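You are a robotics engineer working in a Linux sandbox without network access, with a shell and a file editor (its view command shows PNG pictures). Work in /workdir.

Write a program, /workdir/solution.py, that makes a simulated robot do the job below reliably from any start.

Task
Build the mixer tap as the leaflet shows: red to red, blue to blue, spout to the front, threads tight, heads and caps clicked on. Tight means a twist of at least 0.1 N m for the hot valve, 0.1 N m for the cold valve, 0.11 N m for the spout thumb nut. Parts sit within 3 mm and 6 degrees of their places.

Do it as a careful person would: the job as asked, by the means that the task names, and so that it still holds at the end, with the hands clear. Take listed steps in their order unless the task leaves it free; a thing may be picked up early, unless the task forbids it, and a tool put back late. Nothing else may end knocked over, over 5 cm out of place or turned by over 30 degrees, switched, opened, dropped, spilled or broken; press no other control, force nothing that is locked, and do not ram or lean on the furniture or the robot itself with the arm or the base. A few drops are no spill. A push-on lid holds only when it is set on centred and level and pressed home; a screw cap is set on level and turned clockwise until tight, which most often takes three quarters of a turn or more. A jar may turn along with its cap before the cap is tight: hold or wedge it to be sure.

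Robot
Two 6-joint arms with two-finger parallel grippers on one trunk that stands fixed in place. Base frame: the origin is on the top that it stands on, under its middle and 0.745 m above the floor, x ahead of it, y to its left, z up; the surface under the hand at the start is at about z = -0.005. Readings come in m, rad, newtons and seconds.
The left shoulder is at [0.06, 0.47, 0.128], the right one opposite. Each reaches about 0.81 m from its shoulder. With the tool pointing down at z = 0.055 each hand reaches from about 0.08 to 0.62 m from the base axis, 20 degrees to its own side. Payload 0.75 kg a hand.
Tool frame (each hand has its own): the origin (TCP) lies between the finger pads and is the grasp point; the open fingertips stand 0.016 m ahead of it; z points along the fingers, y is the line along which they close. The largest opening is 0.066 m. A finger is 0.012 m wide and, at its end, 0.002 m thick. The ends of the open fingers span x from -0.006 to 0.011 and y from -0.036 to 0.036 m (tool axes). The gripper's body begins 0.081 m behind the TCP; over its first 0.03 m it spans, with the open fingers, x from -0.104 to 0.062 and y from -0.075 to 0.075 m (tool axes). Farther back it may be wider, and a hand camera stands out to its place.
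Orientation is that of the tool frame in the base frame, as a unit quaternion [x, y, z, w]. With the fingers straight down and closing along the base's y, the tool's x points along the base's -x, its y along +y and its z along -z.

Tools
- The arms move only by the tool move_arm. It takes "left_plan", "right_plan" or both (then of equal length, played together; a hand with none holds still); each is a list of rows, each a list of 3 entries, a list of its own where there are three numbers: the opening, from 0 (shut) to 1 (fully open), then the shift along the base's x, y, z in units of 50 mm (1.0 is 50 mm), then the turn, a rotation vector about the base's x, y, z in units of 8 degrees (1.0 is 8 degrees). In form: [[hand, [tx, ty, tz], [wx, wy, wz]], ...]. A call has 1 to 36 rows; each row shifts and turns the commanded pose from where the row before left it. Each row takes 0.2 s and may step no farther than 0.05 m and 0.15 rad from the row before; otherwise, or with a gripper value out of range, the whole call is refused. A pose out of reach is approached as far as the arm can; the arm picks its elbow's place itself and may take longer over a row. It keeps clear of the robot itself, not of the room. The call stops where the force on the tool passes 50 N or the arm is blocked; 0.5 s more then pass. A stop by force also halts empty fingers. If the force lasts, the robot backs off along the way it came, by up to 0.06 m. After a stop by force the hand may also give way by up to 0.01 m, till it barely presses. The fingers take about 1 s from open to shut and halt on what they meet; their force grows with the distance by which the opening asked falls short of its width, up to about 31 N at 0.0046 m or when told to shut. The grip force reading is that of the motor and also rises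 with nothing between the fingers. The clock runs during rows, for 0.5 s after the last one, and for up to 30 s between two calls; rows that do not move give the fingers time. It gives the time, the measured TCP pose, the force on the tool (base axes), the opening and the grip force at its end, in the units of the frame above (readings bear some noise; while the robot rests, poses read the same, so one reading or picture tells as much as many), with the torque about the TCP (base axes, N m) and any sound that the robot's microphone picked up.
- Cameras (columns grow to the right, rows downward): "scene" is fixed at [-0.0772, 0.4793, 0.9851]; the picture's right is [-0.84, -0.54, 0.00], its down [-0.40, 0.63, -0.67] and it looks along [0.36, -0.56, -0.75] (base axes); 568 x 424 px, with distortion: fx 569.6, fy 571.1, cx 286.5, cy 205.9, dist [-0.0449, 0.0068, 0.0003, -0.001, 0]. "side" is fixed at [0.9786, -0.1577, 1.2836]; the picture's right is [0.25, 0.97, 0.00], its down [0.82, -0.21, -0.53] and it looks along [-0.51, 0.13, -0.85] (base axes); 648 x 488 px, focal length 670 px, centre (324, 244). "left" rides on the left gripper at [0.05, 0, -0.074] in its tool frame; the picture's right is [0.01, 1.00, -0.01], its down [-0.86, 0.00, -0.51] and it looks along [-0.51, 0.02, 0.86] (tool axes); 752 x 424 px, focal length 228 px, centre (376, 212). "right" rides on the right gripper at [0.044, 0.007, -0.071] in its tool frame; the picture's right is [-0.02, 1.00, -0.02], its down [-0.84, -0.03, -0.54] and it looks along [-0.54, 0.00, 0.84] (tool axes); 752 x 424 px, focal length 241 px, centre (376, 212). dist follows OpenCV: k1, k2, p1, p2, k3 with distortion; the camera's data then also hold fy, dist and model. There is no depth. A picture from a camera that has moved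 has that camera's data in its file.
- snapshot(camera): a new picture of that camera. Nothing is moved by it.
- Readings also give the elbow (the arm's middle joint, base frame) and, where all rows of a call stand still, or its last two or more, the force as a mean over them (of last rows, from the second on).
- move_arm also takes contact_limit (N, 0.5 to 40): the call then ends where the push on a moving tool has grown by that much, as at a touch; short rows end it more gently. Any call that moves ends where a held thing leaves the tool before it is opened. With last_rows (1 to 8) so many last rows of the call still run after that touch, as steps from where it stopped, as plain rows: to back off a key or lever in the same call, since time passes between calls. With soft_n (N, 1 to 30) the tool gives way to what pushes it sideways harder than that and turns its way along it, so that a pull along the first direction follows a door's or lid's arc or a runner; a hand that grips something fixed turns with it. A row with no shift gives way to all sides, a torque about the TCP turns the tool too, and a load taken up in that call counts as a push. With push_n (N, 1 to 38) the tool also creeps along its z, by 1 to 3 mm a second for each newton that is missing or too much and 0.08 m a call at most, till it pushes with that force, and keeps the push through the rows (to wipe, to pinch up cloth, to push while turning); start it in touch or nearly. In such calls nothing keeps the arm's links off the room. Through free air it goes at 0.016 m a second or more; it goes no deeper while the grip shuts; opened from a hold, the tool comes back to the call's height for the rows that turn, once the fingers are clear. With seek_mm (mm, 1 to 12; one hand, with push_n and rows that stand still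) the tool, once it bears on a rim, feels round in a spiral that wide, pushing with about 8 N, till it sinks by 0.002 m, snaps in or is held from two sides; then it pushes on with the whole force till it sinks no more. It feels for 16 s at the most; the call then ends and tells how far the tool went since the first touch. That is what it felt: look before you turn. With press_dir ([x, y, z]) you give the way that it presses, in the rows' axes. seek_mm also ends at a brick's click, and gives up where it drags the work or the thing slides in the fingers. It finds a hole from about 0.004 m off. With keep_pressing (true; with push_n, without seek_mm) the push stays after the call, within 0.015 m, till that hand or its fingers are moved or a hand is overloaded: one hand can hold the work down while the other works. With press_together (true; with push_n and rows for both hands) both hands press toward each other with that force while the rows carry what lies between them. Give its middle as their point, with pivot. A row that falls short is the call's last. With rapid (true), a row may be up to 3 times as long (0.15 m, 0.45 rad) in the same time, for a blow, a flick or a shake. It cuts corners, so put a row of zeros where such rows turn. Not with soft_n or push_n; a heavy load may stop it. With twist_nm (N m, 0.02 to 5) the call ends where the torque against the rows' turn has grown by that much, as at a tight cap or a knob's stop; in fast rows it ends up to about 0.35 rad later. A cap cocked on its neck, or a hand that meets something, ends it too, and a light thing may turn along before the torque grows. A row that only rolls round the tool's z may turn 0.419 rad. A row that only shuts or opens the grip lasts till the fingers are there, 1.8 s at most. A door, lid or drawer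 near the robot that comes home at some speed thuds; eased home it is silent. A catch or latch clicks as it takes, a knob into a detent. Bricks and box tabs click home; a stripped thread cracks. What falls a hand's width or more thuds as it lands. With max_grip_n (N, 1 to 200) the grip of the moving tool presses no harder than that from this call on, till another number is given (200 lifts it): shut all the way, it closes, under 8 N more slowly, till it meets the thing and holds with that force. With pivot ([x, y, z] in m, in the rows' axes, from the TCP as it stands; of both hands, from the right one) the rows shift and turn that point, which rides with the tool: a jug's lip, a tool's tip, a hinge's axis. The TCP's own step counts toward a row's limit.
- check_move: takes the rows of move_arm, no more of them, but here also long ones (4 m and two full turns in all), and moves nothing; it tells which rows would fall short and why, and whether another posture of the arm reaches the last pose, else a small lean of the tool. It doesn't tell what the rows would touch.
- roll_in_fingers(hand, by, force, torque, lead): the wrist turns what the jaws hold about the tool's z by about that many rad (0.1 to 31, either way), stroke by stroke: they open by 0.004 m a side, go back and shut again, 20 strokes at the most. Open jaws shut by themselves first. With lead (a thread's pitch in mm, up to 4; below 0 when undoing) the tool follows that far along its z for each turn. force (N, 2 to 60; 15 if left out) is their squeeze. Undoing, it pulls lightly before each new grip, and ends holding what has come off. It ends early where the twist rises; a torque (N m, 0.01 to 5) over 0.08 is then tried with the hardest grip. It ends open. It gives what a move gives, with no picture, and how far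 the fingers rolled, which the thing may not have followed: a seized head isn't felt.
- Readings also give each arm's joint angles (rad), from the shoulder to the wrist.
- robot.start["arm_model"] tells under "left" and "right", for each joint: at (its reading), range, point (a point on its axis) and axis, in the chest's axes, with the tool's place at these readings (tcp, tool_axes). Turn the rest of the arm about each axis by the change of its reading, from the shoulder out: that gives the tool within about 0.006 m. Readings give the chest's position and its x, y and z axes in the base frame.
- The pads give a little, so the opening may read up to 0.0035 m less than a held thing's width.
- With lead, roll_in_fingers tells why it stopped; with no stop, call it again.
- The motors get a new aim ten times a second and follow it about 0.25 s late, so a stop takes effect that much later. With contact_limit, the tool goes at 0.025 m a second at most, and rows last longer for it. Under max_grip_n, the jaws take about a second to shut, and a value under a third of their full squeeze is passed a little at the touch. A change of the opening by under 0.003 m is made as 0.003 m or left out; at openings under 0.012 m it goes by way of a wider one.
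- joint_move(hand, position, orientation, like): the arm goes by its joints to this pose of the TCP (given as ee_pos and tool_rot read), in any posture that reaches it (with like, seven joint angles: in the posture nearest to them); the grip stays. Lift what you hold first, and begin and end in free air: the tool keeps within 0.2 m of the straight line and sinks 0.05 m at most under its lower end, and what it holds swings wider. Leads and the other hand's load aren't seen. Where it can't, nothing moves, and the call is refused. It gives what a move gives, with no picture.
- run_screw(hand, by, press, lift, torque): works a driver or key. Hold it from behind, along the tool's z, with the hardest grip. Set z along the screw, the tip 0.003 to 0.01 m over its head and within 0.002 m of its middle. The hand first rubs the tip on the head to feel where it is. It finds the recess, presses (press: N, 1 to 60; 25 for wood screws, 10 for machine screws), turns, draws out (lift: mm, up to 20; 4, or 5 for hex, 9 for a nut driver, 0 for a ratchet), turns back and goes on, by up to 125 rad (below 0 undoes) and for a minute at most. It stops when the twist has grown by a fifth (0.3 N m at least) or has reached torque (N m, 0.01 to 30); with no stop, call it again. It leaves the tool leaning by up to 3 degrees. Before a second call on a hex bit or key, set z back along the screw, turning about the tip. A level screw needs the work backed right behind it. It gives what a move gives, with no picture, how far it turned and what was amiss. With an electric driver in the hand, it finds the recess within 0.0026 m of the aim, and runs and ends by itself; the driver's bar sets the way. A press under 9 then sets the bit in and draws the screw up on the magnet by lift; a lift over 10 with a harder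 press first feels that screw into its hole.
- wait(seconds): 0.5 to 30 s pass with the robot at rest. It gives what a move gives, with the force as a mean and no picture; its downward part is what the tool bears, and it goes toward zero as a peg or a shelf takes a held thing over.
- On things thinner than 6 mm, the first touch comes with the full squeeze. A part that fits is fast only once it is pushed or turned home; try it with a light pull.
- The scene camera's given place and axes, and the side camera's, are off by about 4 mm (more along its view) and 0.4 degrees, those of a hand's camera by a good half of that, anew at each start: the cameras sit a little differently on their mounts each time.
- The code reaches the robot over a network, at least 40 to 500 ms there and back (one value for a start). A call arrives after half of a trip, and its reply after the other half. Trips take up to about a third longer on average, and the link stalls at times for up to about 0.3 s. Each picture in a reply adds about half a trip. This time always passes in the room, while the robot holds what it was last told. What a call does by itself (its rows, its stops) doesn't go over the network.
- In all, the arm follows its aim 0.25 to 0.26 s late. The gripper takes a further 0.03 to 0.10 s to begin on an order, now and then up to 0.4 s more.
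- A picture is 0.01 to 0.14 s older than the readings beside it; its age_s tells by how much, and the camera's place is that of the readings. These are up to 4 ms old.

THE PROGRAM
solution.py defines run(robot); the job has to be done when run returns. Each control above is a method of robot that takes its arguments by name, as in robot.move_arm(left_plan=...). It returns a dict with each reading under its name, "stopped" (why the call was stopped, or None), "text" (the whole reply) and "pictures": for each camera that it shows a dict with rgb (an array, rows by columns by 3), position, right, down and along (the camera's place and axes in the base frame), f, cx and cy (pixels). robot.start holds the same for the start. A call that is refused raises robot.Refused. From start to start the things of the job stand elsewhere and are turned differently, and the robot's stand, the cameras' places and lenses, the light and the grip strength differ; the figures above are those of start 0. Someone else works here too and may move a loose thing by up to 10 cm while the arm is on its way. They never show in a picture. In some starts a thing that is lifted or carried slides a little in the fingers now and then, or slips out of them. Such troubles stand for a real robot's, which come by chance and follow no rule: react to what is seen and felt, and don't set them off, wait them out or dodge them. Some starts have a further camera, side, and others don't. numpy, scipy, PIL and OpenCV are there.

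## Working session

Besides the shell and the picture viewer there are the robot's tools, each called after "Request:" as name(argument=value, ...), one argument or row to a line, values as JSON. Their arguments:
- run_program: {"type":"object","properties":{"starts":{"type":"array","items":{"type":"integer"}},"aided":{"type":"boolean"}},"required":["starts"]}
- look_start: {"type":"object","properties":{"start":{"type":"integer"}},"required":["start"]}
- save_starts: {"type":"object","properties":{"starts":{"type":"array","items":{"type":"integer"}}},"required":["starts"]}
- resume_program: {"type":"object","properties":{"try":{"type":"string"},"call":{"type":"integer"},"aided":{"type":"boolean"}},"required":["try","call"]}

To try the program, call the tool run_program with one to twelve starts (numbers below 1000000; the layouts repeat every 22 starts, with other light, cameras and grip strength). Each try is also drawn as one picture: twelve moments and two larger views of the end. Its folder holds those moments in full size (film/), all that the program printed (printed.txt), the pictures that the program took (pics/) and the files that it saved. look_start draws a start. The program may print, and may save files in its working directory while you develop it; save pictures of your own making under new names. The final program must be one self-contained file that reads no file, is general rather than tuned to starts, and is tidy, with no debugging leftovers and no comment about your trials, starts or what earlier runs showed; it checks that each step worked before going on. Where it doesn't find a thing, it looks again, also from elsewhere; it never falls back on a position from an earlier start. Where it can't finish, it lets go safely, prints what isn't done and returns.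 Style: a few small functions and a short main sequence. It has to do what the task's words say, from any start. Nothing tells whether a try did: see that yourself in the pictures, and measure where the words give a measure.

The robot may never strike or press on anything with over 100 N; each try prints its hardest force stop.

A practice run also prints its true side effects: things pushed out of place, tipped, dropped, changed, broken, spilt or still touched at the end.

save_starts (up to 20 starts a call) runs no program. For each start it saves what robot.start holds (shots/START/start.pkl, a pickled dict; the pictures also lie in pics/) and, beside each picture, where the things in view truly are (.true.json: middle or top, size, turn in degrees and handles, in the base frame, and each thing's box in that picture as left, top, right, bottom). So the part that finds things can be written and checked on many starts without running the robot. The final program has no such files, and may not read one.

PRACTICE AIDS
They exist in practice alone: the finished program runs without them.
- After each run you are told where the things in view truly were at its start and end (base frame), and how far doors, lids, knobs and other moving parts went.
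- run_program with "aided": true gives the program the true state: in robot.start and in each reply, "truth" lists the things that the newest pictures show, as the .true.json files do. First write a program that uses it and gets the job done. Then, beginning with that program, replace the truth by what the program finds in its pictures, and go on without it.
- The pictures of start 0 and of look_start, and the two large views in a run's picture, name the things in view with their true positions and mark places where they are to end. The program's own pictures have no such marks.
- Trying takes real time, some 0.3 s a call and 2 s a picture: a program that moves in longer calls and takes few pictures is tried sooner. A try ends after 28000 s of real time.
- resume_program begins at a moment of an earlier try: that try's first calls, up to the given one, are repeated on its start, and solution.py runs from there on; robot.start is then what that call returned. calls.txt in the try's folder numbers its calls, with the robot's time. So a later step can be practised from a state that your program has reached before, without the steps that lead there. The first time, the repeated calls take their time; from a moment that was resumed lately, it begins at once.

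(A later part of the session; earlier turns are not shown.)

```bash
cd /workdir && cat src/70_work.py
```

```text
# ---------------------------------------------------------------- choosing arm and grasp

def awkwardness(arm, T, rise, opening, bodies):
    """How badly the tool's pose T suits the arm, which comes down to it by `rise`; and the joint angles for it."""
    if T[2, 2] > 0.25:
        return np.inf, PARKED
    costs = []
    for roll in (-1.5, 1.5):
        q = arm.solve(T, PARKED + np.eye(6)[3] * roll)
        both = np.array([q, arm.solve(pose(Z * rise) @ T, q)])
        beyond = np.maximum(LOWEST + (0, 0, 0.1, 0, 0, 0) - both, both - HIGHEST).clip(0).sum()
        straight = 30 * (0.5 - np.abs(both[:, 4])).clip(0).max() + 10 * max(1 - q[2], 0) ** 2
        costs.append((150 * beyond + straight + 0.15 * (q[3] ** 2 + q[5] ** 2), q))
    cost, q = min(costs, key=by_score)
    if cost > 60:
        return 10 * cost, q
    points = gripper(opening) / arm.bench.state[4]
    cost += 0.3 * np.exp(-distance(apply(T, points), bodies) / (1.5 - 0.03 * points[:, 2])).clip(0, 100).sum()
    return cost + (lean(T @ arm.mount @ DOWN) / (55 * DEG)) ** 2, q


def stance(arm, part, T, in_hand, rise):
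    """The best of the tool's poses round the axis of the part at T: its cost and joint angles."""
    bodies, options = arm.bench.obstacles(part), []
    for turn in [0] if part.shape.tubes or part.aside and lean(T) > 10 * DEG else range(0, 360, 15):
        tool = T @ spin(Z, turn * DEG) @ inv(in_hand)
        if part.aside or abs(tool[2, 1]) < 0.75:
            cost, q = awkwardness(arm, tool, rise, part.gape, bodies)
            options.append((cost + 30 * tool[2, 1] ** 2 * (not part.aside), q))
    return min(options, key=by_score, default=(np.inf, PARKED))


def grasps(part):
    """Poses of the part in the fingers that are worth trying."""
    if part.aside:
        return [pose((2.5, 0, -part.depth), Z * turn * DEG) @ DOWN @ pose(-part.handle) for turn in (-90, 90)]
    poses = [pose((2.5, 0, -part.depth), Y * tilt * DEG) @ DOWN @ pose(-part.handle, Z * turn * DEG)
             for tilt in range(-170, 181, 10) if abs(abs(tilt) - lean(part.pose) / DEG) < 55
             for turn in range(0, 360 if part.shape.tubes else 1, 15)]
    return [T for T in poses if distance(gripper(part.width + 16), [(Shape(tubes=part.shape.tubes), T)]).min() > 8]


def plan(bench, part, goal, rise):
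    """The least awkward way to pick a part up and put it at the goal: cost, arm, grasp and the joint angles to pick with."""
    T, options = part.pose, [(np.inf, None, None, None)]
    if not part.shape.tubes:
        T = T @ spin(Z, np.arctan2(T[2, 1], T[2, 0])) if lean(T) > 10 * DEG else pose(T[:3, 3])
    for arm, in_hand in product(bench.arms, grasps(part)):
        cost, q = stance(arm, part, T, in_hand, 30)
        cost += 6 * abs(lean(DOWN @ in_hand) - lean(T)) / part.depth ** 0.5
        if cost < min(options, key=by_score)[0]:
            options.append((cost + stance(arm, part, goal, in_hand, rise + 10)[0], arm, in_hand, q))
    return min(options, key=by_score)


def free_places(bench, part):
    """A few clear places to put a part down: between the arms, and to either side."""
    ground = np.mgrid[-330.0:130:10, -400:401:10, :1].reshape(3, -1).T
    ground[:, 2] = floor(ground)
    level = np.ptp(floor(ground[:, None] + RING[::9] * 35), axis=1) == 0
    room = distance(ground[:, None] + RING[::9] * 30 + Z * 30, bench.obstacles(part)).min(1)
    ground = ground[level & (room > 29)]
    return [ground[norm(ground - on_board(bench.state, pose(wish))[:3, 3], axis=1).argmin()]
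            for wish in ((130, 0, 0), (350, 250, 0), (350, -250, 0))]


def route(bench, part):
    """Where to take a part next: to its seat or, if no one grasp serves for that, to a place to grip it anew."""
    seat = pose(Z * part.proud) @ part.seat
    options = [(*plan(bench, part, seat, part.rise), seat, part.rise)]
    if options[0][0] > 20:
        for place, turn in product(free_places(bench, part), UPRIGHT + LYING[1::9] * bool(lean(part.pose) > 120 * DEG)):
            stop = resting(part.shape, pose(place) @ turn @ pose(-Z * part.hold))
            cost, *how = plan(bench, part, stop, 0)
            if cost + 10 < min(options, key=by_score)[0]:
                options.append((cost + 10 + plan(bench, replace(part, pose=stop), seat, part.rise)[0], *how, stop, 0))
    cost, *how = min(options, key=by_score)
    if cost > 150:
        part.pose = None
        raise Trouble("no hand can get at it")
    return how


# ---------------------------------------------------------------- handling the parts

def facing(T, like):
    """The pose T of a round part, spun about its axis to be most like another."""
    return T @ spin(Z, heading(inv(T) @ like))


def sight(arm, part, shifts, turns):
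    """Looks at a part that the hand does not hold, and corrects its pose."""
    view, T = arm.look(), part.pose
    part.pose, _, quality = view.track([(part.shape, T)], arm.bench.obstacles(part), T, doubt(T, shifts, np.ones(3) * turns))
    if quality < 0.42 - 0.07 * part.misses:
        part.pose, part.misses = None, part.misses + 1
        raise Trouble("it is not where it should be")


def approach(arm, part, in_hand, q, opening):
    """Brings the open fingers round a part."""
    def grasp():
        return (part.pose if part.shape.tubes else facing(part.pose, planned @ in_hand)) @ inv(in_hand)

    planned, turn = arm.tool(q), 1 + 2 * (lean(part.pose) > 10 * DEG)
    up = (Z - planned[:3, 1] * planned[2, 1]) / norm(planned[:2, 1])
    arm.bench.make_way(arm)
    arm.jaws = WIDE
    arm.travel(arm.reach(pose(Z * 20) @ planned @ pose(-Z * 35), q))
    sight(arm, part, (4, 4, 1), turn)
    arm.jaws = opening
    arm.glide(pose(up * 22) @ grasp())
    sight(arm, part, (1.5, 1.5, 0.7), turn / 2)
    arm.glide(pose(up * 8) @ grasp())
    arm.creep(grasp()[:3, 3], 1, up)


def tip_up(bench, part):
    """Tips a seal up till it leans on its peg, which frees its wall; gripped across, it would squash once off the peg."""
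    def option(arm, T):
        (before, q), (after, _) = (awkwardness(arm, T @ step @ inv(across), 30, 52, bodies) for step in (pose(), way[-1]))
        return before + after + min(stance(arm, part, T @ way[-1], wall, 30)[0] for wall in grasps(part)), arm, q

    across, bodies = pose((2.5, 0, -3)) @ DOWN, bench.obstacles(part)
    way = [pose((-slide, 0, lift), -Y * angle * DEG) for angle, slide, lift in
           ((8, -0.3, 2.5), (16, 0.5, 5), (22, 2.3, 6), (25, 6.2, 5.5), (32, 8.5, 2.8), (32, 4.5, 1.8))]
    _, arm, q = min((option(arm, part.peg @ spin(Z, turn * DEG)) for arm in bench.arms for turn in range(0, 360, 15)), key=by_score)
    approach(arm, part, across, q, 52)
    arm.grip(0, max_grip_n=200)
    tool, start = arm.tool(), facing(part.peg, arm.tool() @ across)
    for step in way:
        arm.glide(start @ step @ inv(start) @ tool, free=False)
    part.pose = arm.tool() @ inv(tool) @ start
    withdraw(arm)
    sight(arm, part, (4, 4, 2), 5)


def pick(arm, part, in_hand):
    arm.grip(0, max_grip_n=200)
    if not arm.holds(part):
        raise Trouble("the fingers missed it")
    start = arm.tool()
    part.in_hand = inv(start) @ (part.pose if part.shape.tubes else facing(part.pose, start @ in_hand))
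    part.in_hand[1, 3] += apply(in_hand - part.in_hand, part.handle)[1]
    on_peg = part.lies_at(part.peg, 4)
    arm.load, arm.bench.sounds, part.pose, part.misses = part, "", None, 0
    for _ in range(4 * on_peg):
        arm.inch(np.r_[0.6 * (start - arm.tool())[:2, 3], 3])
    arm.glide(pose(Z * 45) @ start, 6)


def inspect(arm, part, shift, turn, slides=(0, 3)):
    """Looks how the part sits in the fingers, where it may have slid."""
    def trial(slide):
        spread = doubt(part.in_hand, (shift + slide, 0.4, shift + slide), (turn, turn + 3 * slide, turn))
        found, _, quality = view.track([(part.shape, T)], [], T @ pose(part.handle), spread)
        return quality - 0.03 * slide, inv(arm.tool()) @ found @ pose(-part.handle)

    if not arm.holds(part):
        raise Trouble("it left the fingers")
    view = arm.look()
    T = arm.tool() @ part.in_hand
    part.in_hand = max((0.3, part.in_hand), *map(trial, slides), key=by_score)[1]


def place(arm, part, goal, rise):
    """Carries the held part to the goal, the last `rise` of the way down by feel."""
    def over(height):
        return pose(Z * height) @ (goal if part.shape.tubes else facing(goal, planned @ part.in_hand)) @ inv(part.in_hand)

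    def down_to(height):
        return goal[:3, 3] + Z * height - arm.tool()[:3, :3] @ part.in_hand[:3, 3]

    inspect(arm, part, 1, 3)
    q = stance(arm, part, goal, part.in_hand, rise + 10)[1]
    planned = arm.tool(q)
    arm.travel(arm.reach(over(rise + 35), q))
    for offset in (0, *RING[::23] * 1.2):
        inspect(arm, part, 1, 2)
        arm.glide(over(rise + 14))
        arm.creep(down_to(rise + 6), 1.5)
        inspect(arm, part, 0.5, 1, [0])
        arm.creep(down_to(rise + 1) + offset, 0.5)
        arm.sink(down_to(0) + offset, 6)
        if arm.tool()[2, 3] < down_to(max(2.5, rise - 5) if rise else 8)[2]:
            part.pose, arm.load = arm.tool() @ part.in_hand, None
            withdraw(arm)
            return sight(arm, part, (2, 2, 3), 3)
        arm.glide(over(rise + 20), free=False)
    raise Trouble("it does not go in")


def withdraw(arm):
    arm.grip(min(WIDE, arm.opening + 16))
    arm.glide(pose(Z * 20) @ arm.tool() @ pose(-Z * 20), free=False)


def move(bench, part):
    """Brings a part one step nearer to its seat."""
    if part.pose is None:
        search(bench, part)
    elif part.aside and part.lies_at(part.peg, 4):
        tip_up(bench, part)
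    else:
        arm, in_hand, q, goal, rise = route(bench, part)
        approach(arm, part, in_hand, q, part.gape)
        pick(arm, part, in_hand)
        place(arm, part, goal, rise)


# ---------------------------------------------------------------- fastening

def hover(bench, part, height, roll, opening):
    """Brings the fingertips of the nearer arm down to a height on the axis of a part's seat."""
    T = pose(part.seat[:3, 3] + Z * height) @ DOWN
    arm = max(bench.arms, key=lambda arm: arm.solve(T, PARKED)[2])
    T = T @ spin(Z, roll - arm.solve(T, PARKED)[5])
    bench.make_way(arm)
    arm.jaws = opening
    arm.travel(arm.reach(pose(Z * (part.proud + 25)) @ T, PARKED))
    arm.look()
    descend(arm, T)
    return arm, T


def descend(arm, T):
    arm.glide(pose(Z * 7) @ T)
    arm.look()
    arm.creep(T[:3, 3], 1)


def bear_on(bench, part, opening, force):
    """Presses on a part till it snaps or the force is reached, and feels whether it is down on its seat."""
    top = skin(part.shape)[:, 2].max()
    arm, T = hover(bench, part, top + part.proud + 2, 0, opening)
    heard = bench.sounds.count("snap")
    for _ in range(30):
        arm.nudge(-Z * 3)
        if bench.sounds.count("snap") > heard or arm.force[2] > force or norm(arm.force) > 45:
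            break
    height = arm.tool()[2, 3] - top - part.seat[2, 3]
    arm.glide(pose(Z * 25) @ T, free=False)
    return height


def press(bench, part):
    height = bear_on(bench, part, max(part.width - 24, 6), 44)
    if "snap" not in bench.sounds.rpartition("pop")[2] or abs(height) > 3:
        raise Trouble("it did not click home")


def centre(bench, part):
    """Brings a seal over its collar by closing the fingers on the equally wide port below it, and presses it down."""
    for roll in (-0.8, 0.8):
        arm, _ = hover(bench, part, -2.5, roll, 54)
        arm.grip(0, max_grip_n=8)
        withdraw(arm)
    if abs(bear_on(bench, part, 30.5 * bench.state[4], 22)) > 2.5:
        raise Trouble("it is not down on the port")


def tighten(bench, part):
    """Screws a part in stroke by stroke, till two strokes running end at twice the twist that counts as tight."""
    def turn(angle):
        arm.play([arm.aim + np.eye(6)[5] * angle * share / 3 for share in (1, 2, 3)])
        torques.append(arm.torque[2])
        return arm.torque[2] - np.median(torques)

    arm, T = hover(bench, part, part.hold - 3, -2.5, part.width + 18)
    torques, tight = [], 0
    for _ in range(6):
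        turn(0.06)  # with open fingers, this reads the wrist's own friction
    for _ in range(18):
        start = arm.q
        arm.grip(0, max_grip_n=22)
        if not arm.holds(part):
            raise Trouble("it is not on its thread")
        tight = tight + 1 if any(turn(0.12 if tight else 0.28) > 0.22 for _ in range(15)) else 0
        arm.grip(part.width + 18)
        arm.follow(np.linspace(arm.q, arm.reach(pose(Z * 9) @ arm.tool(start), start), 17)[1:])
        if tight == 2:
            withdraw(arm)
            if bear_on(bench, part, 0, 18) > 2.8:
                raise Trouble("it jams above its seat")
            return
        descend(arm, T @ spin(Z, 0.36))
    raise Trouble("it does not get tight")


def swivel(bench, part):
    """Looks which way the spout points, and leads it to the front by its tube."""
    tube = pose(BEND[1:3].mean(0) - Z * 7)
    _, q, arm, T = min(((*awkwardness(arm, T, 50, 40, bench.obstacles(part)), arm, T) for arm in bench.arms
                        for T in (tube @ DOWN, tube @ spin(X, np.pi))), key=by_score)
    bench.make_way(arm)
    for _ in range(4):
        arm.jaws = WIDE
        arm.travel(arm.reach(pose((20, 0, 70)) @ T, q))
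        sight(arm, part, (0.5, 0.5, 1), (1, 1, 15))
        angle, part.pose = heading(part.pose), part.seat @ spin(Z, heading(part.pose))
        if abs(angle) < 3 * DEG:
            return
        descend(arm, spin(Z, angle) @ T)
        arm.grip(18)
        for share in np.linspace(0.75, 0, 4):
            arm.glide(spin(Z, angle * share) @ T, free=False)
        withdraw(arm)
        part.pose = part.seat
    raise Trouble("it does not point to the front")
```

```bash
cd /workdir && cat src/80_main.py dev/debug.py mk.sh dev/g.sh dev/r.sh dev/x3.py dev/ed.py; ls runs | tail -20
```

```text
# ---------------------------------------------------------------- the job

def recover(bench, part):
    """Frees the hands after a failed step, and looks what has become of the part; if still held, it is put down."""
    for arm in bench.arms_out():
        if arm.load and arm.holds(part):
            stops = [resting(part.shape, pose(spot) @ turn) for spot in free_places(bench, part) for turn in UPRIGHT + LYING[1::9]]
            place(arm, part, min(stops, key=lambda T: stance(arm, part, T, part.in_hand, 10)[0] + 10 * lean(T)), 0)
        else:
            arm.load = None
            withdraw(arm)
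            if part.pose is not None:
                arm.grip(WIDE)
                sight(arm, part, (3, 3, 3), 5)


def install(bench, part):
    """Fits one part, and begins anew from wherever it is when a step fails."""
    for attempt in range(8):
        try:
            if attempt:
                recover(bench, part)
            for _ in range(5):
                if part.lies_at(pose(Z * part.proud) @ part.seat, max(6, part.rise - 4)):
                    if part.fasten:
                        part.fasten(bench, part)
                    part.pose = part.seat
                    return True
                move(bench, part)
        except Trouble as trouble:
            print(f"{part.name}: {trouble}")
    return False


def run(robot):
    bench = Bench(robot, kit())
    take_stock(bench)
    left = [*bench.parts, bench.parts[-2]]  # the nut may drag the spout along
    while left and install(bench, left[0]):
        left.pop(0)
    bench.make_way()
    print("Not fitted: " + ", ".join(part.name for part in left) if left else "The tap is built.")


# ================= practice only
import pickle, time, traceback
np.set_printoptions(precision=1, suppress=True, linewidth=220)
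_LOG = open('log.txt', 'w'); _T0 = time.time(); _N = dict(pic=0, call=0, t=0); _TRUTH = {}; _MOVES = []
def log(*a): print('%4d %5.0fs' % (_N['call'], _N['t']), *a, file=_LOG, flush=True)
def P6(T): t = twist(T); return '[%.1f %.1f %.1f | %.1f %.1f %.1f]' % (*t[:3], *t[3:] / DEG)
def PA(T): return 'none' if T is None else '[%.1f %.1f %.1f lean %.1f to %.0f]' % (*T[:3, 3], lean(T) / DEG, np.arctan2(T[1, 2], T[0, 2]) / DEG)
_B=[]; _CK=open('ck.pkl','wb')
def resumed(robot, run, call):
    f=open('/workdir/runs/%s/ck.pkl'%run,'rb')
    while True:
        c=pickle.load(f)
        if c[0]==call: break
    b=Bench(robot,kit()); b.state,b.spread=c[1:3]; _N['call']=call
    for a,d in zip(b.arms,c[3]):
        vars(a).update(d); a.load=None if a.load is None else b.parts[a.load]
    for p,d in zip(b.parts,c[4]): p.pose,p.in_hand=d[:2]
    return b
class Spy:
    def __init__(s, r): s._r = r; s.start = r.start; s.Refused = r.Refused
    def __getattr__(s, n):
        def f(**k):
            if _B:
                b=_B[0]; pickle.dump((_N['call'], b.state, b.spread, [{k:(b.parts.index(v) if k=='load' and v else v) for k,v in vars(a).items() if k not in('bench','reply')} for a in b.arms], [(p.pose,p.in_hand,p.seat) for p in b.parts]), _CK); _CK.flush()
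            _N['call'] += 1
            try: r = getattr(s._r, n)(**k)
            except s.Refused as e: _N['call'] -= 1; log('REFUSED', n, e); raise
            odd = [l for l in r['text'].split('\n') if not l.startswith(('time_s', 'left_', 'right_', 'chest', 'left joints allow', 'right joints allow'))]
            _N['t'] = r.get('time_s', _N['t'])
            if (odd or r['stopped']) and n != 'snapshot' or 'heard' in r['text']: log('   !', n, odd)
            if n == 'snapshot': _TRUTH['t'] = r.get('truth'); _TRUTH['pic'] = r['pictures'][k['camera']]
            return r
        return f
def wrapm(cls, name):
    def deco(f):
        g = globals() if cls is None else None
        old = g[name] if g else getattr(cls, name)
        new = lambda *a, **k: f(old, *a, **k)
        if g: g[name] = new
        else: setattr(cls, name, new)
    return deco
@wrapm(View, 'track')
def _(old, v, b, o, T, S):
    r = old(v, b, o, T, S); v.info = (inv(T) @ r[0], r[2]); return r
@wrapm(Arm, 'look')
def _(old, a):
    v = old(a); _N['pic'] += 1; v.n = _N['pic']; v.truth = _TRUTH['t']
    pic = dict(_TRUTH['pic']); pic['rgb'] = cv2.imencode('.jpg', pic['rgb'][:, :, ::-1], [cv2.IMWRITE_JPEG_QUALITY, 98, cv2.IMWRITE_JPEG_SAMPLING_FACTOR, cv2.IMWRITE_JPEG_SAMPLING_FACTOR_444])[1]
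    pickle.dump(dict(pic=pic, T=v.T, clear=np.packbits(v.clear), located=v.located, truth=v.truth, state=a.bench.state.copy(), tool=a.tool(), arm=a.name, q=a.q,
                     opening=a.opening, poses=[p.pose for p in a.bench.parts]), open('v%03d.pkl' % v.n, 'wb'))
    log('  look', v.n, a.name, 'q %.2f' % v.info[1], P6(v.info[0]), 'tool', a.tool()[:3, 3])
    return v
_run = run
def run(robot):
    pickle.dump({k: v for k, v in robot.start.items() if k != 'pictures'}, open('start.pkl', 'wb'))
    try: _run(Spy(robot))
    except Exception: log('CRASH', traceback.format_exc())
    finally: pickle.dump(_MOVES, open('moves.pkl', 'wb')); log('END real %.0f s, cpu %.0f s' % (time.time() - _T0, time.process_time()))
def true_board(truth):
    b=[t for t in truth if t['name']=='mixer body'][0];s=b['size'][0]/.2338
    return np.array([b['centre'][0]*1e3,b['centre'][1]*1e3,b['centre'][2]*1e3-75.2*s,(b['yaw']+90)*DEG,s])
def tell(word):
    T = _TRUTH.get('t') or []
    if any(t['name'] == 'mixer body' for t in T): _TRUTH['b'] = true_board(T)
    for t in T:
        if t['name'].endswith(word) and 'b' in _TRUTH:
            c = on_board(_TRUTH['b'], pose(np.array(t['centre']) * 1e3))[:3, 3]
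            log('  TRUE', t['name'], c, 'foot %.1f' % (c[2] - t['size'][2] * 500 / _TRUTH['b'][4]), 'tilt', t['tilt'], 'yaw', t['yaw'], {k: v for k, v in t.items() if k not in ('name', 'centre', 'size', 'yaw', 'tilt', 'foot_top_z', 'box')})
@wrapm(View, 'track')
def _(old, v, *a):
    r = old(v, *a); _TRUTH['q0'] = _TRUTH.get('q', 0); _TRUTH['q'] = r[2]; return r
@wrapm(None, 'plan')
def _(old, *a):
    r = old(*a); _TRUTH.setdefault('costs', []).append(round(r[0], 1)); return r
@wrapm(None, 'route')
def _(old, b, p):
    t = time.time(); _TRUTH['costs'] = []; T = p.pose; r = old(b, p); log('PLAN', p.name, PA(T), 'cost', *_TRUTH['costs'], r[0].name, 'hand', PA(DOWN @ r[1]), 'q', r[2], 'to', PA(r[3]), '%.1fs' % (time.time() - t)); return r
def tel(part, label='TRUE'):
    T = _TRUTH.get('t') or []; tell('xx')
    if 'b' not in _TRUTH: return
    at = (part.seat if part.pose is None else part.pose)[:2, 3]; word = part.name.split()[-1]
    C = [(on_board(_TRUTH['b'], pose(np.array(t['centre']) * 1e3))[:3, 3], t) for t in T if t['name'].endswith(word) and (not part.colour or t['name'][:3] == part.name[:3])]
    if C:
        c, t = min(C, key=lambda c: norm(c[0][:2] - at)); log(label, part.name, c, 'foot %.1f' % (c[2] - t['size'][2] * 500 / _TRUTH['b'][4]), 'tilt', t['tilt'], 'yaw %.0f' % (t['yaw'] + 90 - _TRUTH['b'][3] / DEG))
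@wrapm(None, 'install')
def _(old, b, p):
    r = old(b, p); log('DONE' if r else 'FAILED', p.name); tel(p, 'FINAL'); return r
@wrapm(None, 'move')
def _(old, b, p):
    try: old(b, p)
    finally: tel(p)
@wrapm(None, 'identify')
def _(old, b, p, places, views, turns):
    t = time.time(); r = old(b, p, places, views, turns); log('IDENT', p.name, len(places), len(turns), '%.2f' % r[0], PA(r[1]), '%.0fs' % (time.time() - t)); return r
@wrapm(None, 'search')
def _(old, b, p):
    old(b, p); log('FOUND', p.name, PA(p.pose))
@wrapm(None, 'bear_on')
def _(old, b, p, *a):
    _TRUTH['f'] = 0; r = old(b, p, *a); log('PRESS', p.name, '%.1f' % r, 'F %.0f' % _TRUTH['f'], b.sounds); return r
_print = print
def print(*a, **k):
    _print(*a, **k)
    if not k: log('SAY', *a)
@wrapm(None, 'sight')
def _(old, a, p, *r):
    T = p.pose
    try: return old(a, p, *r)
    finally: log('  sight', PA(T), '->', PA(p.pose), 'q %.2f' % _TRUTH['q'], p.name); note(a, p, T if p.pose is None else p.pose)
def note(a, p, T):
    f = 'v%03d.pkl' % _N['pic']; d = pickle.load(open(f, 'rb')); d['poses'][a.bench.parts.index(p)] = T; pickle.dump(d, open(f, 'wb'))
@wrapm(None, 'inspect')
def _(old, a, p, *r):
    T = p.in_hand
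    try: return old(a, p, *r)
    finally:
        log('  inspect', PA(DOWN @ T), '->', PA(DOWN @ p.in_hand), 'q %.2f %.2f' % (_TRUTH['q0'], _TRUTH['q']), 'open %.1f' % a.opening, 'at', PA(a.tool() @ p.in_hand))
        note(a, p, a.tool() @ p.in_hand)
_TRAIL = []
@wrapm(Arm, 'nudge')
def _(old, a, *r, **k):
    q0, a0, l0 = a.q, a.aim, a.sag.copy(); x = old(a, *r, **k); _TRAIL.append(a.tool()[:3, 3]); _MOVES.append((a.side, _N['call'], q0, a0, a.aim, a.q, l0)); return x
@wrapm(Arm, 'creep')
def _(old, a, g, *r, **k):
    _TRAIL[:] = [a.tool()[:3, 3]]; x = old(a, g, *r, **k); log('  creep', ' | '.join('%.1f %.1f %.1f' % tuple(p - g) for p in _TRAIL)); return x
@wrapm(Arm, 'grip')
def _(old, a, *r, **k):
    old(a, *r, **k); log('  grip', '%.1f' % r[0], k, '-> %.1f' % a.opening, a.reply[a.name + '_gripper_force'], 'tool', a.tool()[:3, 3], 'scale %.3f' % a.bench.state[4])
@wrapm(Arm, 'sink')
def _(old, a, h, *r, **k):
    g = h; _TRAIL[:] = [a.tool()[:3, 3]]; x = old(a, h, *r, **k); log('  sink', ' | '.join('%.1f %.1f %.1f' % tuple(p - g) for p in _TRAIL)); return x
@wrapm(Bench, '__init__')
def _(old, b, *r):
    old(b, *r); _B[:] = [b]
_ROLL = []; _K = open('k.txt', 'w')
@wrapm(Arm, 'play')
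def _(old, a, aims, **k):
    d = aims[-1] - a.aim; old(a, aims, **k)
    _TRUTH['f'] = max(_TRUTH.get('f', 0), a.force[2]); print(a.side, *np.r_[a.q, a.aim, a.force, a.torque].round(5), file=_K, flush=True)
    if not d[:5].any() and d[5]: _ROLL.append('%.0f' % (100 * a.torque[2]))
    elif _ROLL: log('ROLL', ' '.join(_ROLL)); _ROLL.clear()
#!/bin/sh
# mk.sh [experiment] : builds solution.py with the practice hooks
cd /workdir; cat src/[1-9]*.py $1 dev/debug.py > solution.py; python -m py_compile solution.py
#!/bin/bash
# g.sh RUNPREFIX PATTERN [width]
for R in /workdir/runs/$1*; do echo "== $(basename $R)"; grep -E "$2|CRASH|Error" $R/log.txt | sed -E 's/^ *([0-9]+) +[0-9]+s/\1/; s/  */ /g; s/\{\}//' | cut -c1-${3:-170}; done
#!/bin/bash
# r.sh RUN FROM TO [pattern] [width]
awk -v a=$2 -v b=$3 '$1>=a && $1<=b' /workdir/runs/$1/log.txt | grep -E "${4:-.}" | sed -E 's/^ *([0-9]+) +[0-9]+s/\1/; s/  */ /g; s/\{\}//; s/(look [0-9]+ [a-z]+ q [0-9.]+) \[[^]]*\]/\1/' | cut -c1-${5:-260}
def run(robot):
    bench = Bench(robot, kit())
    take_stock(bench)
    for i in (0,1,10,11,12): install(bench,bench.parts[i])
    part=bench.parts[12]
    arm,T=hover(bench,part,4,-2.2,50); tel(part); tel(bench.parts[11])
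    for g in (15,22,200):
        arm.grip(0,max_grip_n=g)
        for _ in range(10): arm.play([arm.aim+np.eye(6)[5]*a for a in (0.07,0.14)])
    withdraw(arm); arm.look(); tel(part); tel(bench.parts[11])
def sub(f,*pairs):
    f='/workdir/'+f; s=open(f).read()
    for a,b in zip(pairs[::2],pairs[1::2]):
        if isinstance(a,tuple):
            i=s.index(a[0]); j=s.index(a[1],i+1) if a[1] else len(s); s=s[:i]+b+s[j:]
        else:
            assert s.count(a)==1,(s.count(a),a); s=s.replace(a,b)
    open(f,'w').write(s)
031_start0
031_start4
031_start5
032_start4
033_start4
033_start5
034_start4
034_start5
035_start4
036_start5
037_start4
038_start1
038_start2
038_start4
039_start1
039_start10
039_start12
039_start14
039_start15
039_start9
```

```bash
cd /workdir && dev/r.sh 039_start1 0 200 'PLAN|TRUE|SAY|sight|grip|creep|FOUND|!' 230 | head -70
```

```text
42 sight [-100.0 100.0 8.0 lean 0.0 to 0] -> [-100.3 100.0 8.9 lean 0.1 to -25] q 0.70 hot seal
44 sight [-100.3 100.0 8.9 lean 0.1 to -25] -> [-100.5 100.0 9.2 lean 0.3 to -41] q 0.75 hot seal
49 creep 0.7 -0.2 8.5 | 0.7 -0.1 5.9 | 0.6 0.3 2.1 | 0.4 -0.1 0.7 | 0.5 -0.5 -0.7
51 grip 0.0 {'max_grip_n': 200} -> 37.2 32.9 tool [-98.8 97. 5.5] scale 1.014
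59 grip 53.2  -> 53.2 0.1 tool [-101.5 101.1 11.6] scale 1.014
61 sight [-104.3 105.1 11.5 lean 32.1 to 120] -> [-104.2 106.3 11.1 lean 32.2 to 123] q 0.97 hot seal
61 TRUE hot seal [-103.9 106.3 12.1] foot 10.1 tilt 33 yaw 185
61 PLAN hot seal [-104.2 106.3 11.1 lean 32.2 to 123] cost 6.8 left hand [-2.5 16.6 -0.2 lean 0.0 to 135] q [-1.7 0.1 2.2 -2.3 -0.5 0.2] to [0.0 90.0 97.8 lean 0.0 to 0] 0.1s
67 sight [-104.2 106.3 11.1 lean 32.2 to 123] -> [-104.8 105.7 11.8 lean 32.8 to 123] q 0.84 hot seal
69 sight [-104.8 105.7 11.8 lean 32.8 to 123] -> [-105.0 106.3 11.9 lean 33.3 to 123] q 0.81 hot seal
73 creep -3.3 3.8 7.1 | -1.5 2.6 4.6 | -1.1 0.8 1.8 | -0.4 0.1 0.3
75 grip 0.0 {'max_grip_n': 200} -> 0.0 25.4 tool [-95.5 95.7 21.3] scale 1.014
75 TRUE hot seal [-103.9 106.3 12.1] foot 10.1 tilt 33 yaw 185
75 SAY hot seal: the fingers missed it
77 grip 16.0  -> 16.0 0.0 tool [-95.1 95.3 21.8] scale 1.014
80 grip 66.0  -> 66.0 0.0 tool [-99.4 106.1 57.9] scale 1.014
81 sight [-105.0 106.3 11.9 lean 33.3 to 123] -> [-104.1 103.9 12.6 lean 33.4 to 123] q 0.86 hot seal
81 PLAN hot seal [-104.1 103.9 12.6 lean 33.4 to 123] cost 6.0 left hand [-2.5 16.6 -0.2 lean 0.0 to 135] q [-1.7 0.1 2.2 -2.2 -0.5 0.1] to [0.0 90.0 97.8 lean 0.0 to 0] 0.1s
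84 sight [-104.1 103.9 12.6 lean 33.4 to 123] -> [-104.1 103.9 12.7 lean 33.2 to 122] q 0.86 hot seal
86 sight [-104.1 103.9 12.7 lean 33.2 to 122] -> [-104.2 104.2 12.4 lean 33.4 to 122] q 0.83 hot seal
90 creep -3.5 4.2 7.3 | -1.8 2.3 4.6 | -0.2 1.1 1.6 | -0.1 -0.3 -0.3
92 grip 0.0 {'max_grip_n': 200} -> 0.0 25.8 tool [-94.1 92.8 22. ] scale 1.014
92 TRUE hot seal [-103. 104.3 12.1] foot 10.1 tilt 33 yaw 185
92 SAY hot seal: the fingers missed it
94 grip 16.0  -> 16.0 0.1 tool [-95.1 92.5 22.1] scale 1.014
97 grip 66.0  -> 66.0 0.0 tool [-97.7 100.3 60. ] scale 1.014
98 sight [-104.2 104.2 12.4 lean 33.4 to 122] -> [-103.5 103.6 13.0 lean 29.7 to 120] q 0.85 hot seal
98 PLAN hot seal [-103.5 103.6 13.0 lean 29.7 to 120] cost 5.8 left hand [-2.5 16.6 -0.2 lean 0.0 to 135] q [-1.6 0.1 2.2 -2.5 -0.5 0.4] to [0.0 90.0 97.8 lean 0.0 to 0] 0.1s
101 sight [-103.5 103.6 13.0 lean 29.7 to 120] -> [-103.5 103.9 13.3 lean 29.1 to 120] q 0.85 hot seal
103 sight [-103.5 103.9 13.3 lean 29.1 to 120] -> [-103.6 103.8 13.0 lean 29.1 to 119] q 0.84 hot seal
108 creep -2.0 4.2 5.6 | -0.8 1.9 3.9 | -0.5 -0.1 1.9 | -0.1 -2.1 1.1 | 0.1 -0.7 0.3
110 grip 0.0 {'max_grip_n': 200} -> 0.0 25.4 tool [-95.6 91.9 21.4] scale 1.014
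110 TRUE hot seal [-101.9 105.2 12.1] foot 10.1 tilt 28 yaw 183
110 SAY hot seal: the fingers missed it
112 grip 16.0  -> 16.0 0.1 tool [-95.5 91.8 21.5] scale 1.014
115 grip 66.0  -> 65.8 0.0 tool [-98.3 101.2 58.8] scale 1.014
116 sight [-103.6 103.8 13.0 lean 29.1 to 119] -> [-103.4 103.6 13.3 lean 27.6 to 119] q 0.86 hot seal
116 PLAN hot seal [-103.4 103.6 13.3 lean 27.6 to 119] cost 5.7 left hand [-2.5 16.6 -0.2 lean 0.0 to 135] q [-1.6 0.2 2.1 -2.6 -0.5 0.5] to [0.0 90.0 97.8 lean 0.0 to 0] 0.1s
119 sight [-103.4 103.6 13.3 lean 27.6 to 119] -> [-103.4 103.6 13.4 lean 27.1 to 117] q 0.82 hot seal
121 sight [-103.4 103.6 13.4 lean 27.1 to 117] -> [-103.5 103.5 13.1 lean 27.2 to 117] q 0.83 hot seal
126 creep -2.3 4.1 6.5 | -1.0 3.0 4.4 | -0.7 0.8 2.1 | 0.4 0.1 0.8 | 1.0 -0.4 -0.2
128 grip 0.0 {'max_grip_n': 200} -> 0.0 25.7 tool [-94.6 91.7 20.6] scale 1.015
128 TRUE hot seal [-101.9 105.2 12.1] foot 10.1 tilt 26 yaw 183
128 SAY hot seal: the fingers missed it
130 grip 16.0  -> 16.0 0.2 tool [-94.4 91.4 20.8] scale 1.015
133 grip 66.0  -> 66.0 0.0 tool [-96.5 99.4 58.4] scale 1.015
134 sight [-103.5 103.5 13.1 lean 27.2 to 117] -> [-101.9 102.0 13.8 lean 17.9 to 107] q 0.76 hot seal
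134 PLAN hot seal [-101.9 102.0 13.8 lean 17.9 to 107] cost 4.6 left hand [-2.5 16.6 -0.2 lean 0.0 to 135] q [-1.5 0.2 2. 0.2 0.6 -2. ] to [0.0 90.0 97.8 lean 0.0 to 0] 0.2s
140 sight [-101.9 102.0 13.8 lean 17.9 to 107] -> [-101.9 101.6 13.9 lean 16.5 to 105] q 0.81 hot seal
142 sight [-101.9 101.6 13.9 lean 16.5 to 105] -> [-101.9 101.5 13.6 lean 16.3 to 103] q 0.80 hot seal
148 creep -0.6 2.6 7.4 | -0.0 1.3 4.1 | -0.4 0.5 2.0 | 0.2 -0.9 0.6 | 0.5 -1.1 0.6 | 0.5 -0.4 0.3
150 grip 0.0 {'max_grip_n': 200} -> 0.0 22.3 tool [-95.2 86.5 18.9] scale 1.015
150 TRUE hot seal [-100. 103.2 13.1] foot 11.1 tilt 14 yaw 191
150 SAY hot seal: the fingers missed it
152 grip 16.0  -> 16.0 0.0 tool [-95.8 86.5 18.8] scale 1.015
155 grip 66.0  -> 66.0 0.2 tool [-95.8 92.4 56.7] scale 1.015
156 sight [-101.9 101.5 13.6 lean 16.3 to 103] -> [-101.8 101.5 14.0 lean 14.5 to 98] q 0.77 hot seal
156 PLAN hot seal [-101.8 101.5 14.0 lean 14.5 to 98] cost 4.3 left hand [-2.5 16.6 -0.2 lean 0.0 to 135] q [-1.5 0.2 2. 0.1 0.7 -1.7] to [0.0 90.0 97.8 lean 0.0 to 0] 0.2s
159 sight [-101.8 101.5 14.0 lean 14.5 to 98] -> [-101.9 101.6 14.1 lean 14.3 to 97] q 0.82 hot seal
161 sight [-101.9 101.6 14.1 lean 14.3 to 97] -> [-101.9 101.5 13.8 lean 14.5 to 96] q 0.80 hot seal
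165 creep -0.1 2.3 7.8 | -1.3 3.5 3.9 | -1.3 1.9 3.4 | 0.4 -0.6 0.4
167 grip 0.0 {'max_grip_n': 200} -> 0.0 23.0 tool [-96.3 87.2 18.2] scale 1.014
167 TRUE hot seal [-100. 103.2 13.1] foot 11.1 tilt 14 yaw 191
167 SAY hot seal: the fingers missed it
169 grip 16.0  -> 16.0 0.0 tool [-94.7 88.3 17.7] scale 1.014
172 grip 66.0  -> 65.5 0.0 tool [-93.1 93.7 56.5] scale 1.014
173 sight [-101.9 101.5 13.8 lean 14.5 to 96] -> [-101.8 101.5 13.9 lean 14.3 to 95] q 0.83 hot seal
173 PLAN hot seal [-101.8 101.5 13.9 lean 14.3 to 95] cost 4.3 left hand [-2.5 16.6 -0.2 lean 0.0 to 135] q [-1.5 0.2 2. 0. 0.7 -1.6] to [0.0 90.0 97.8 lean 0.0 to 0] 0.2s
176 sight [-101.8 101.5 13.9 lean 14.3 to 95] -> [-101.8 101.5 14.1 lean 14.3 to 96] q 0.81 hot seal
178 sight [-101.8 101.5 14.1 lean 14.3 to 96] -> [-101.9 101.4 13.8 lean 14.4 to 94] q 0.79 hot seal
```

```bash
cd /workdir && for r in 1 9 10 12 14 15; do echo == $r; grep -B2 -A0 -E "grip 0.0 .*200" runs/039_start$r/log.txt | grep -E "grip 0.0|creep" | sed -E 's/^ *([0-9]+) +[0-9]+s/\1/; s/  */ /g; s/\{[^}]*\}//; s/creep .*\| ([^|]*\|[^|]*)$/creep \1/' | paste - - | awk '{ for(i=1;i<=NF;i++) if($i=="->" && $(i+1)<12) print }' | cut -c1-170; done
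```

```text
== 1
73 creep -1.1 0.8 1.8 | -0.4 0.1 0.3	75 grip 0.0  -> 0.0 25.4 tool [-95.5 95.7 21.3] scale 1.014
90 creep -0.2 1.1 1.6 | -0.1 -0.3 -0.3	92 grip 0.0  -> 0.0 25.8 tool [-94.1 92.8 22. ] scale 1.014
108 creep -0.1 -2.1 1.1 | 0.1 -0.7 0.3	110 grip 0.0  -> 0.0 25.4 tool [-95.6 91.9 21.4] scale 1.014
126 creep 0.4 0.1 0.8 | 1.0 -0.4 -0.2	128 grip 0.0  -> 0.0 25.7 tool [-94.6 91.7 20.6] scale 1.015
148 creep 0.5 -1.1 0.6 | 0.5 -0.4 0.3	150 grip 0.0  -> 0.0 22.3 tool [-95.2 86.5 18.9] scale 1.015
165 creep -1.3 1.9 3.4 | 0.4 -0.6 0.4	167 grip 0.0  -> 0.0 23.0 tool [-96.3 87.2 18.2] scale 1.014
184 creep 0.1 -1.1 0.8 | 0.1 -0.7 0.7	186 grip 0.0  -> 0.0 23.4 tool [-98.4 86.1 18.8] scale 1.014
202 creep -0.1 -0.1 2.7 | 0.8 0.2 -1.0	204 grip 0.0  -> 0.0 21.8 tool [-97.1 86.9 17.1] scale 1.014
== 9
73 creep 2.0 -1.0 0.8 | 0.8 -0.5 -0.2	75 grip 0.0  -> 4.6 33.4 tool [-99.8 90.6 19.8] scale 0.947
186 creep 0.1 0.2 0.9 | 0.3 0.4 0.8	188 grip 0.0  -> 0.0 25.1 tool [-96.4 -93.4 20.4] scale 0.947
203 creep -1.5 0.1 1.6 | -0.1 -0.1 0.1	205 grip 0.0  -> 4.6 33.0 tool [-91.8 -95.9 20.4] scale 0.947
256 creep -0.4 0.6 2.2 | 0.1 0.6 -0.4	258 grip 0.0  -> 4.6 32.7 tool [ -72.9 -137.3 1.3] scale 0.947
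== 10
69 creep -1.4 -0.3 -0.5 | 0.2 0.2 -0.3	71 grip 0.0  -> 4.9 33.4 tool [-100.4 90.7 20.1] scale 1.021
183 creep 0.7 0.8 3.4 | 0.8 1.0 3.3	185 grip 0.0  -> 4.9 32.7 tool [-96. -91.6 17. ] scale 1.020
== 12
66 creep 0.4 1.6 1.9 | 0.4 0.0 0.1	68 grip 0.0  -> 5.0 30.2 tool [-98.7 94.1 20.6] scale 1.020
228 creep 1.1 -0.6 3.1 | 0.2 -0.1 0.2	230 grip 0.0  -> 0.0 23.8 tool [-99.6 -90.5 20.9] scale 1.020
245 creep 0.4 -0.7 2.0 | 0.3 -0.8 -0.2	247 grip 0.0  -> 0.0 24.1 tool [-102.6 -91.3 20.6] scale 1.021
262 creep 0.5 -0.8 2.5 | 0.0 -0.4 -0.7	264 grip 0.0  -> 0.0 23.2 tool [-104. -91.7 20.7] scale 1.021
280 creep 0.8 0.1 0.6 | -0.8 -0.1 -0.6	282 grip 0.0  -> 0.0 23.1 tool [-104. -90.6 20.7] scale 1.021
297 creep 0.6 -0.2 2.2 | -0.3 -0.4 0.2	299 grip 0.0  -> 0.0 21.9 tool [-107.8 -89.3 18.8] scale 1.021
353 creep -0.1 1.1 0.3 | -0.6 0.6 -0.1	355 grip 0.0  -> 0.0 23.3 tool [-91.6 -96.2 21.4] scale 1.021
374 creep 0.7 -0.7 0.0 | -0.9 -0.2 -0.5	376 grip 0.0  -> 0.0 22.1 tool [-104.9 -100.7 20.3] scale 1.021
391 creep 1.1 -1.8 1.9 | 0.0 0.1 0.0	393 grip 0.0  -> 0.0 24.0 tool [-104.3 -98.5 21.3] scale 1.021
== 14
105 creep 0.4 1.5 2.1 | 0.3 -0.3 -0.1	107 grip 0.0  -> 4.8 33.1 tool [-98. 90.5 20.1] scale 1.016
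248 creep 1.7 1.3 1.3 | -0.1 0.3 0.1	250 grip 0.0  -> 0.0 24.0 tool [-97.8 -93.6 20.7] scale 1.017
265 creep 0.2 -1.1 0.9 | -0.0 -0.7 -0.2	267 grip 0.0  -> 0.0 26.0 tool [-100.4 -93.3 21. ] scale 1.017
287 creep -2.0 -1.1 -1.2 | -0.6 0.2 -0.1	289 grip 0.0  -> 0.0 25.2 tool [-100.1 -92.6 21.1] scale 1.017
306 creep -0.8 1.1 -0.5 | 0.0 0.3 -0.6	308 grip 0.0  -> 0.0 25.8 tool [-97.9 -91.5 20.3] scale 1.017
325 creep 0.3 -0.2 0.5 | 0.3 -0.2 0.3	327 grip 0.0  -> 0.0 25.9 tool [-99.1 -90.3 21.7] scale 1.017
345 creep -0.4 -0.4 0.4 | -0.7 -0.4 -0.4	347 grip 0.0  -> 0.0 25.7 tool [-99.9 -90.8 20.5] scale 1.017
364 creep 1.0 -0.3 1.2 | -0.3 -0.2 -0.5	366 grip 0.0  -> 0.0 25.7 tool [-101.6 -91.5 20.9] scale 1.017
== 15
71 creep -5.7 4.9 10.4 | -5.2 4.6 9.3	73 grip 0.0  -> 0.0 24.6 tool [-103. 100.8 29.1] scale 0.953
94 creep -0.1 -1.1 0.4 | 0.0 -0.8 0.4	96 grip 0.0  -> 0.0 25.5 tool [-94.4 99.9 21.6] scale 0.953
157 creep -1.2 2.5 0.3 | -0.1 0.7 0.1	159 grip 0.0  -> 4.6 33.2 tool [-93.6 98. 20.8] scale 0.953
261 creep -0.5 -0.0 1.4 | -0.4 0.5 0.0	263 grip 0.0  -> 4.6 33.3 tool [-95.8 -92. 20.3] scale 0.954
994 creep 3.3 -5.9 19.1 | 3.8 -5.4 18.9	996 grip 0.0  -> 0.0 25.8 tool [-95.2 35.9 26. ] scale 0.953
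1013 creep -2.2 -3.3 8.2 | -1.8 -3.2 7.8	1015 grip 0.0  -> 0.0 25.8 tool [-99.9 38.1 15.1] scale 0.953
1815 creep -0.0 -1.0 -1.7 | 0.0 -0.9 -1.6	1817 grip 0.0  -> 0.0 25.8 tool [147.7 -77.7 17.6] scale 0.954
1837 creep -1.3 0.7 -0.4 | -0.0 0.0 -0.1	1839 grip 0.0  -> 0.0 25.3 tool [149.8 -77.9 20.2] scale 0.954
1855 creep 0.9 0.7 3.4 | 0.2 -0.6 -0.6	1857 grip 0.0  -> 0.0 25.2 tool [149. -74. 25.4] scale 0.954
1872 creep -0.1 -0.6 1.4 | 0.0 -0.7 -0.8	1874 grip 0.0  -> 0.0 24.1 tool [144.8 -85.7 29.1] scale 0.954
1891 creep 0.4 1.0 1.1 | -0.6 -0.8 -1.5	1893 grip 0.0  -> 0.0 23.8 tool [140.8 -85.9 29. ] scale 0.954
```

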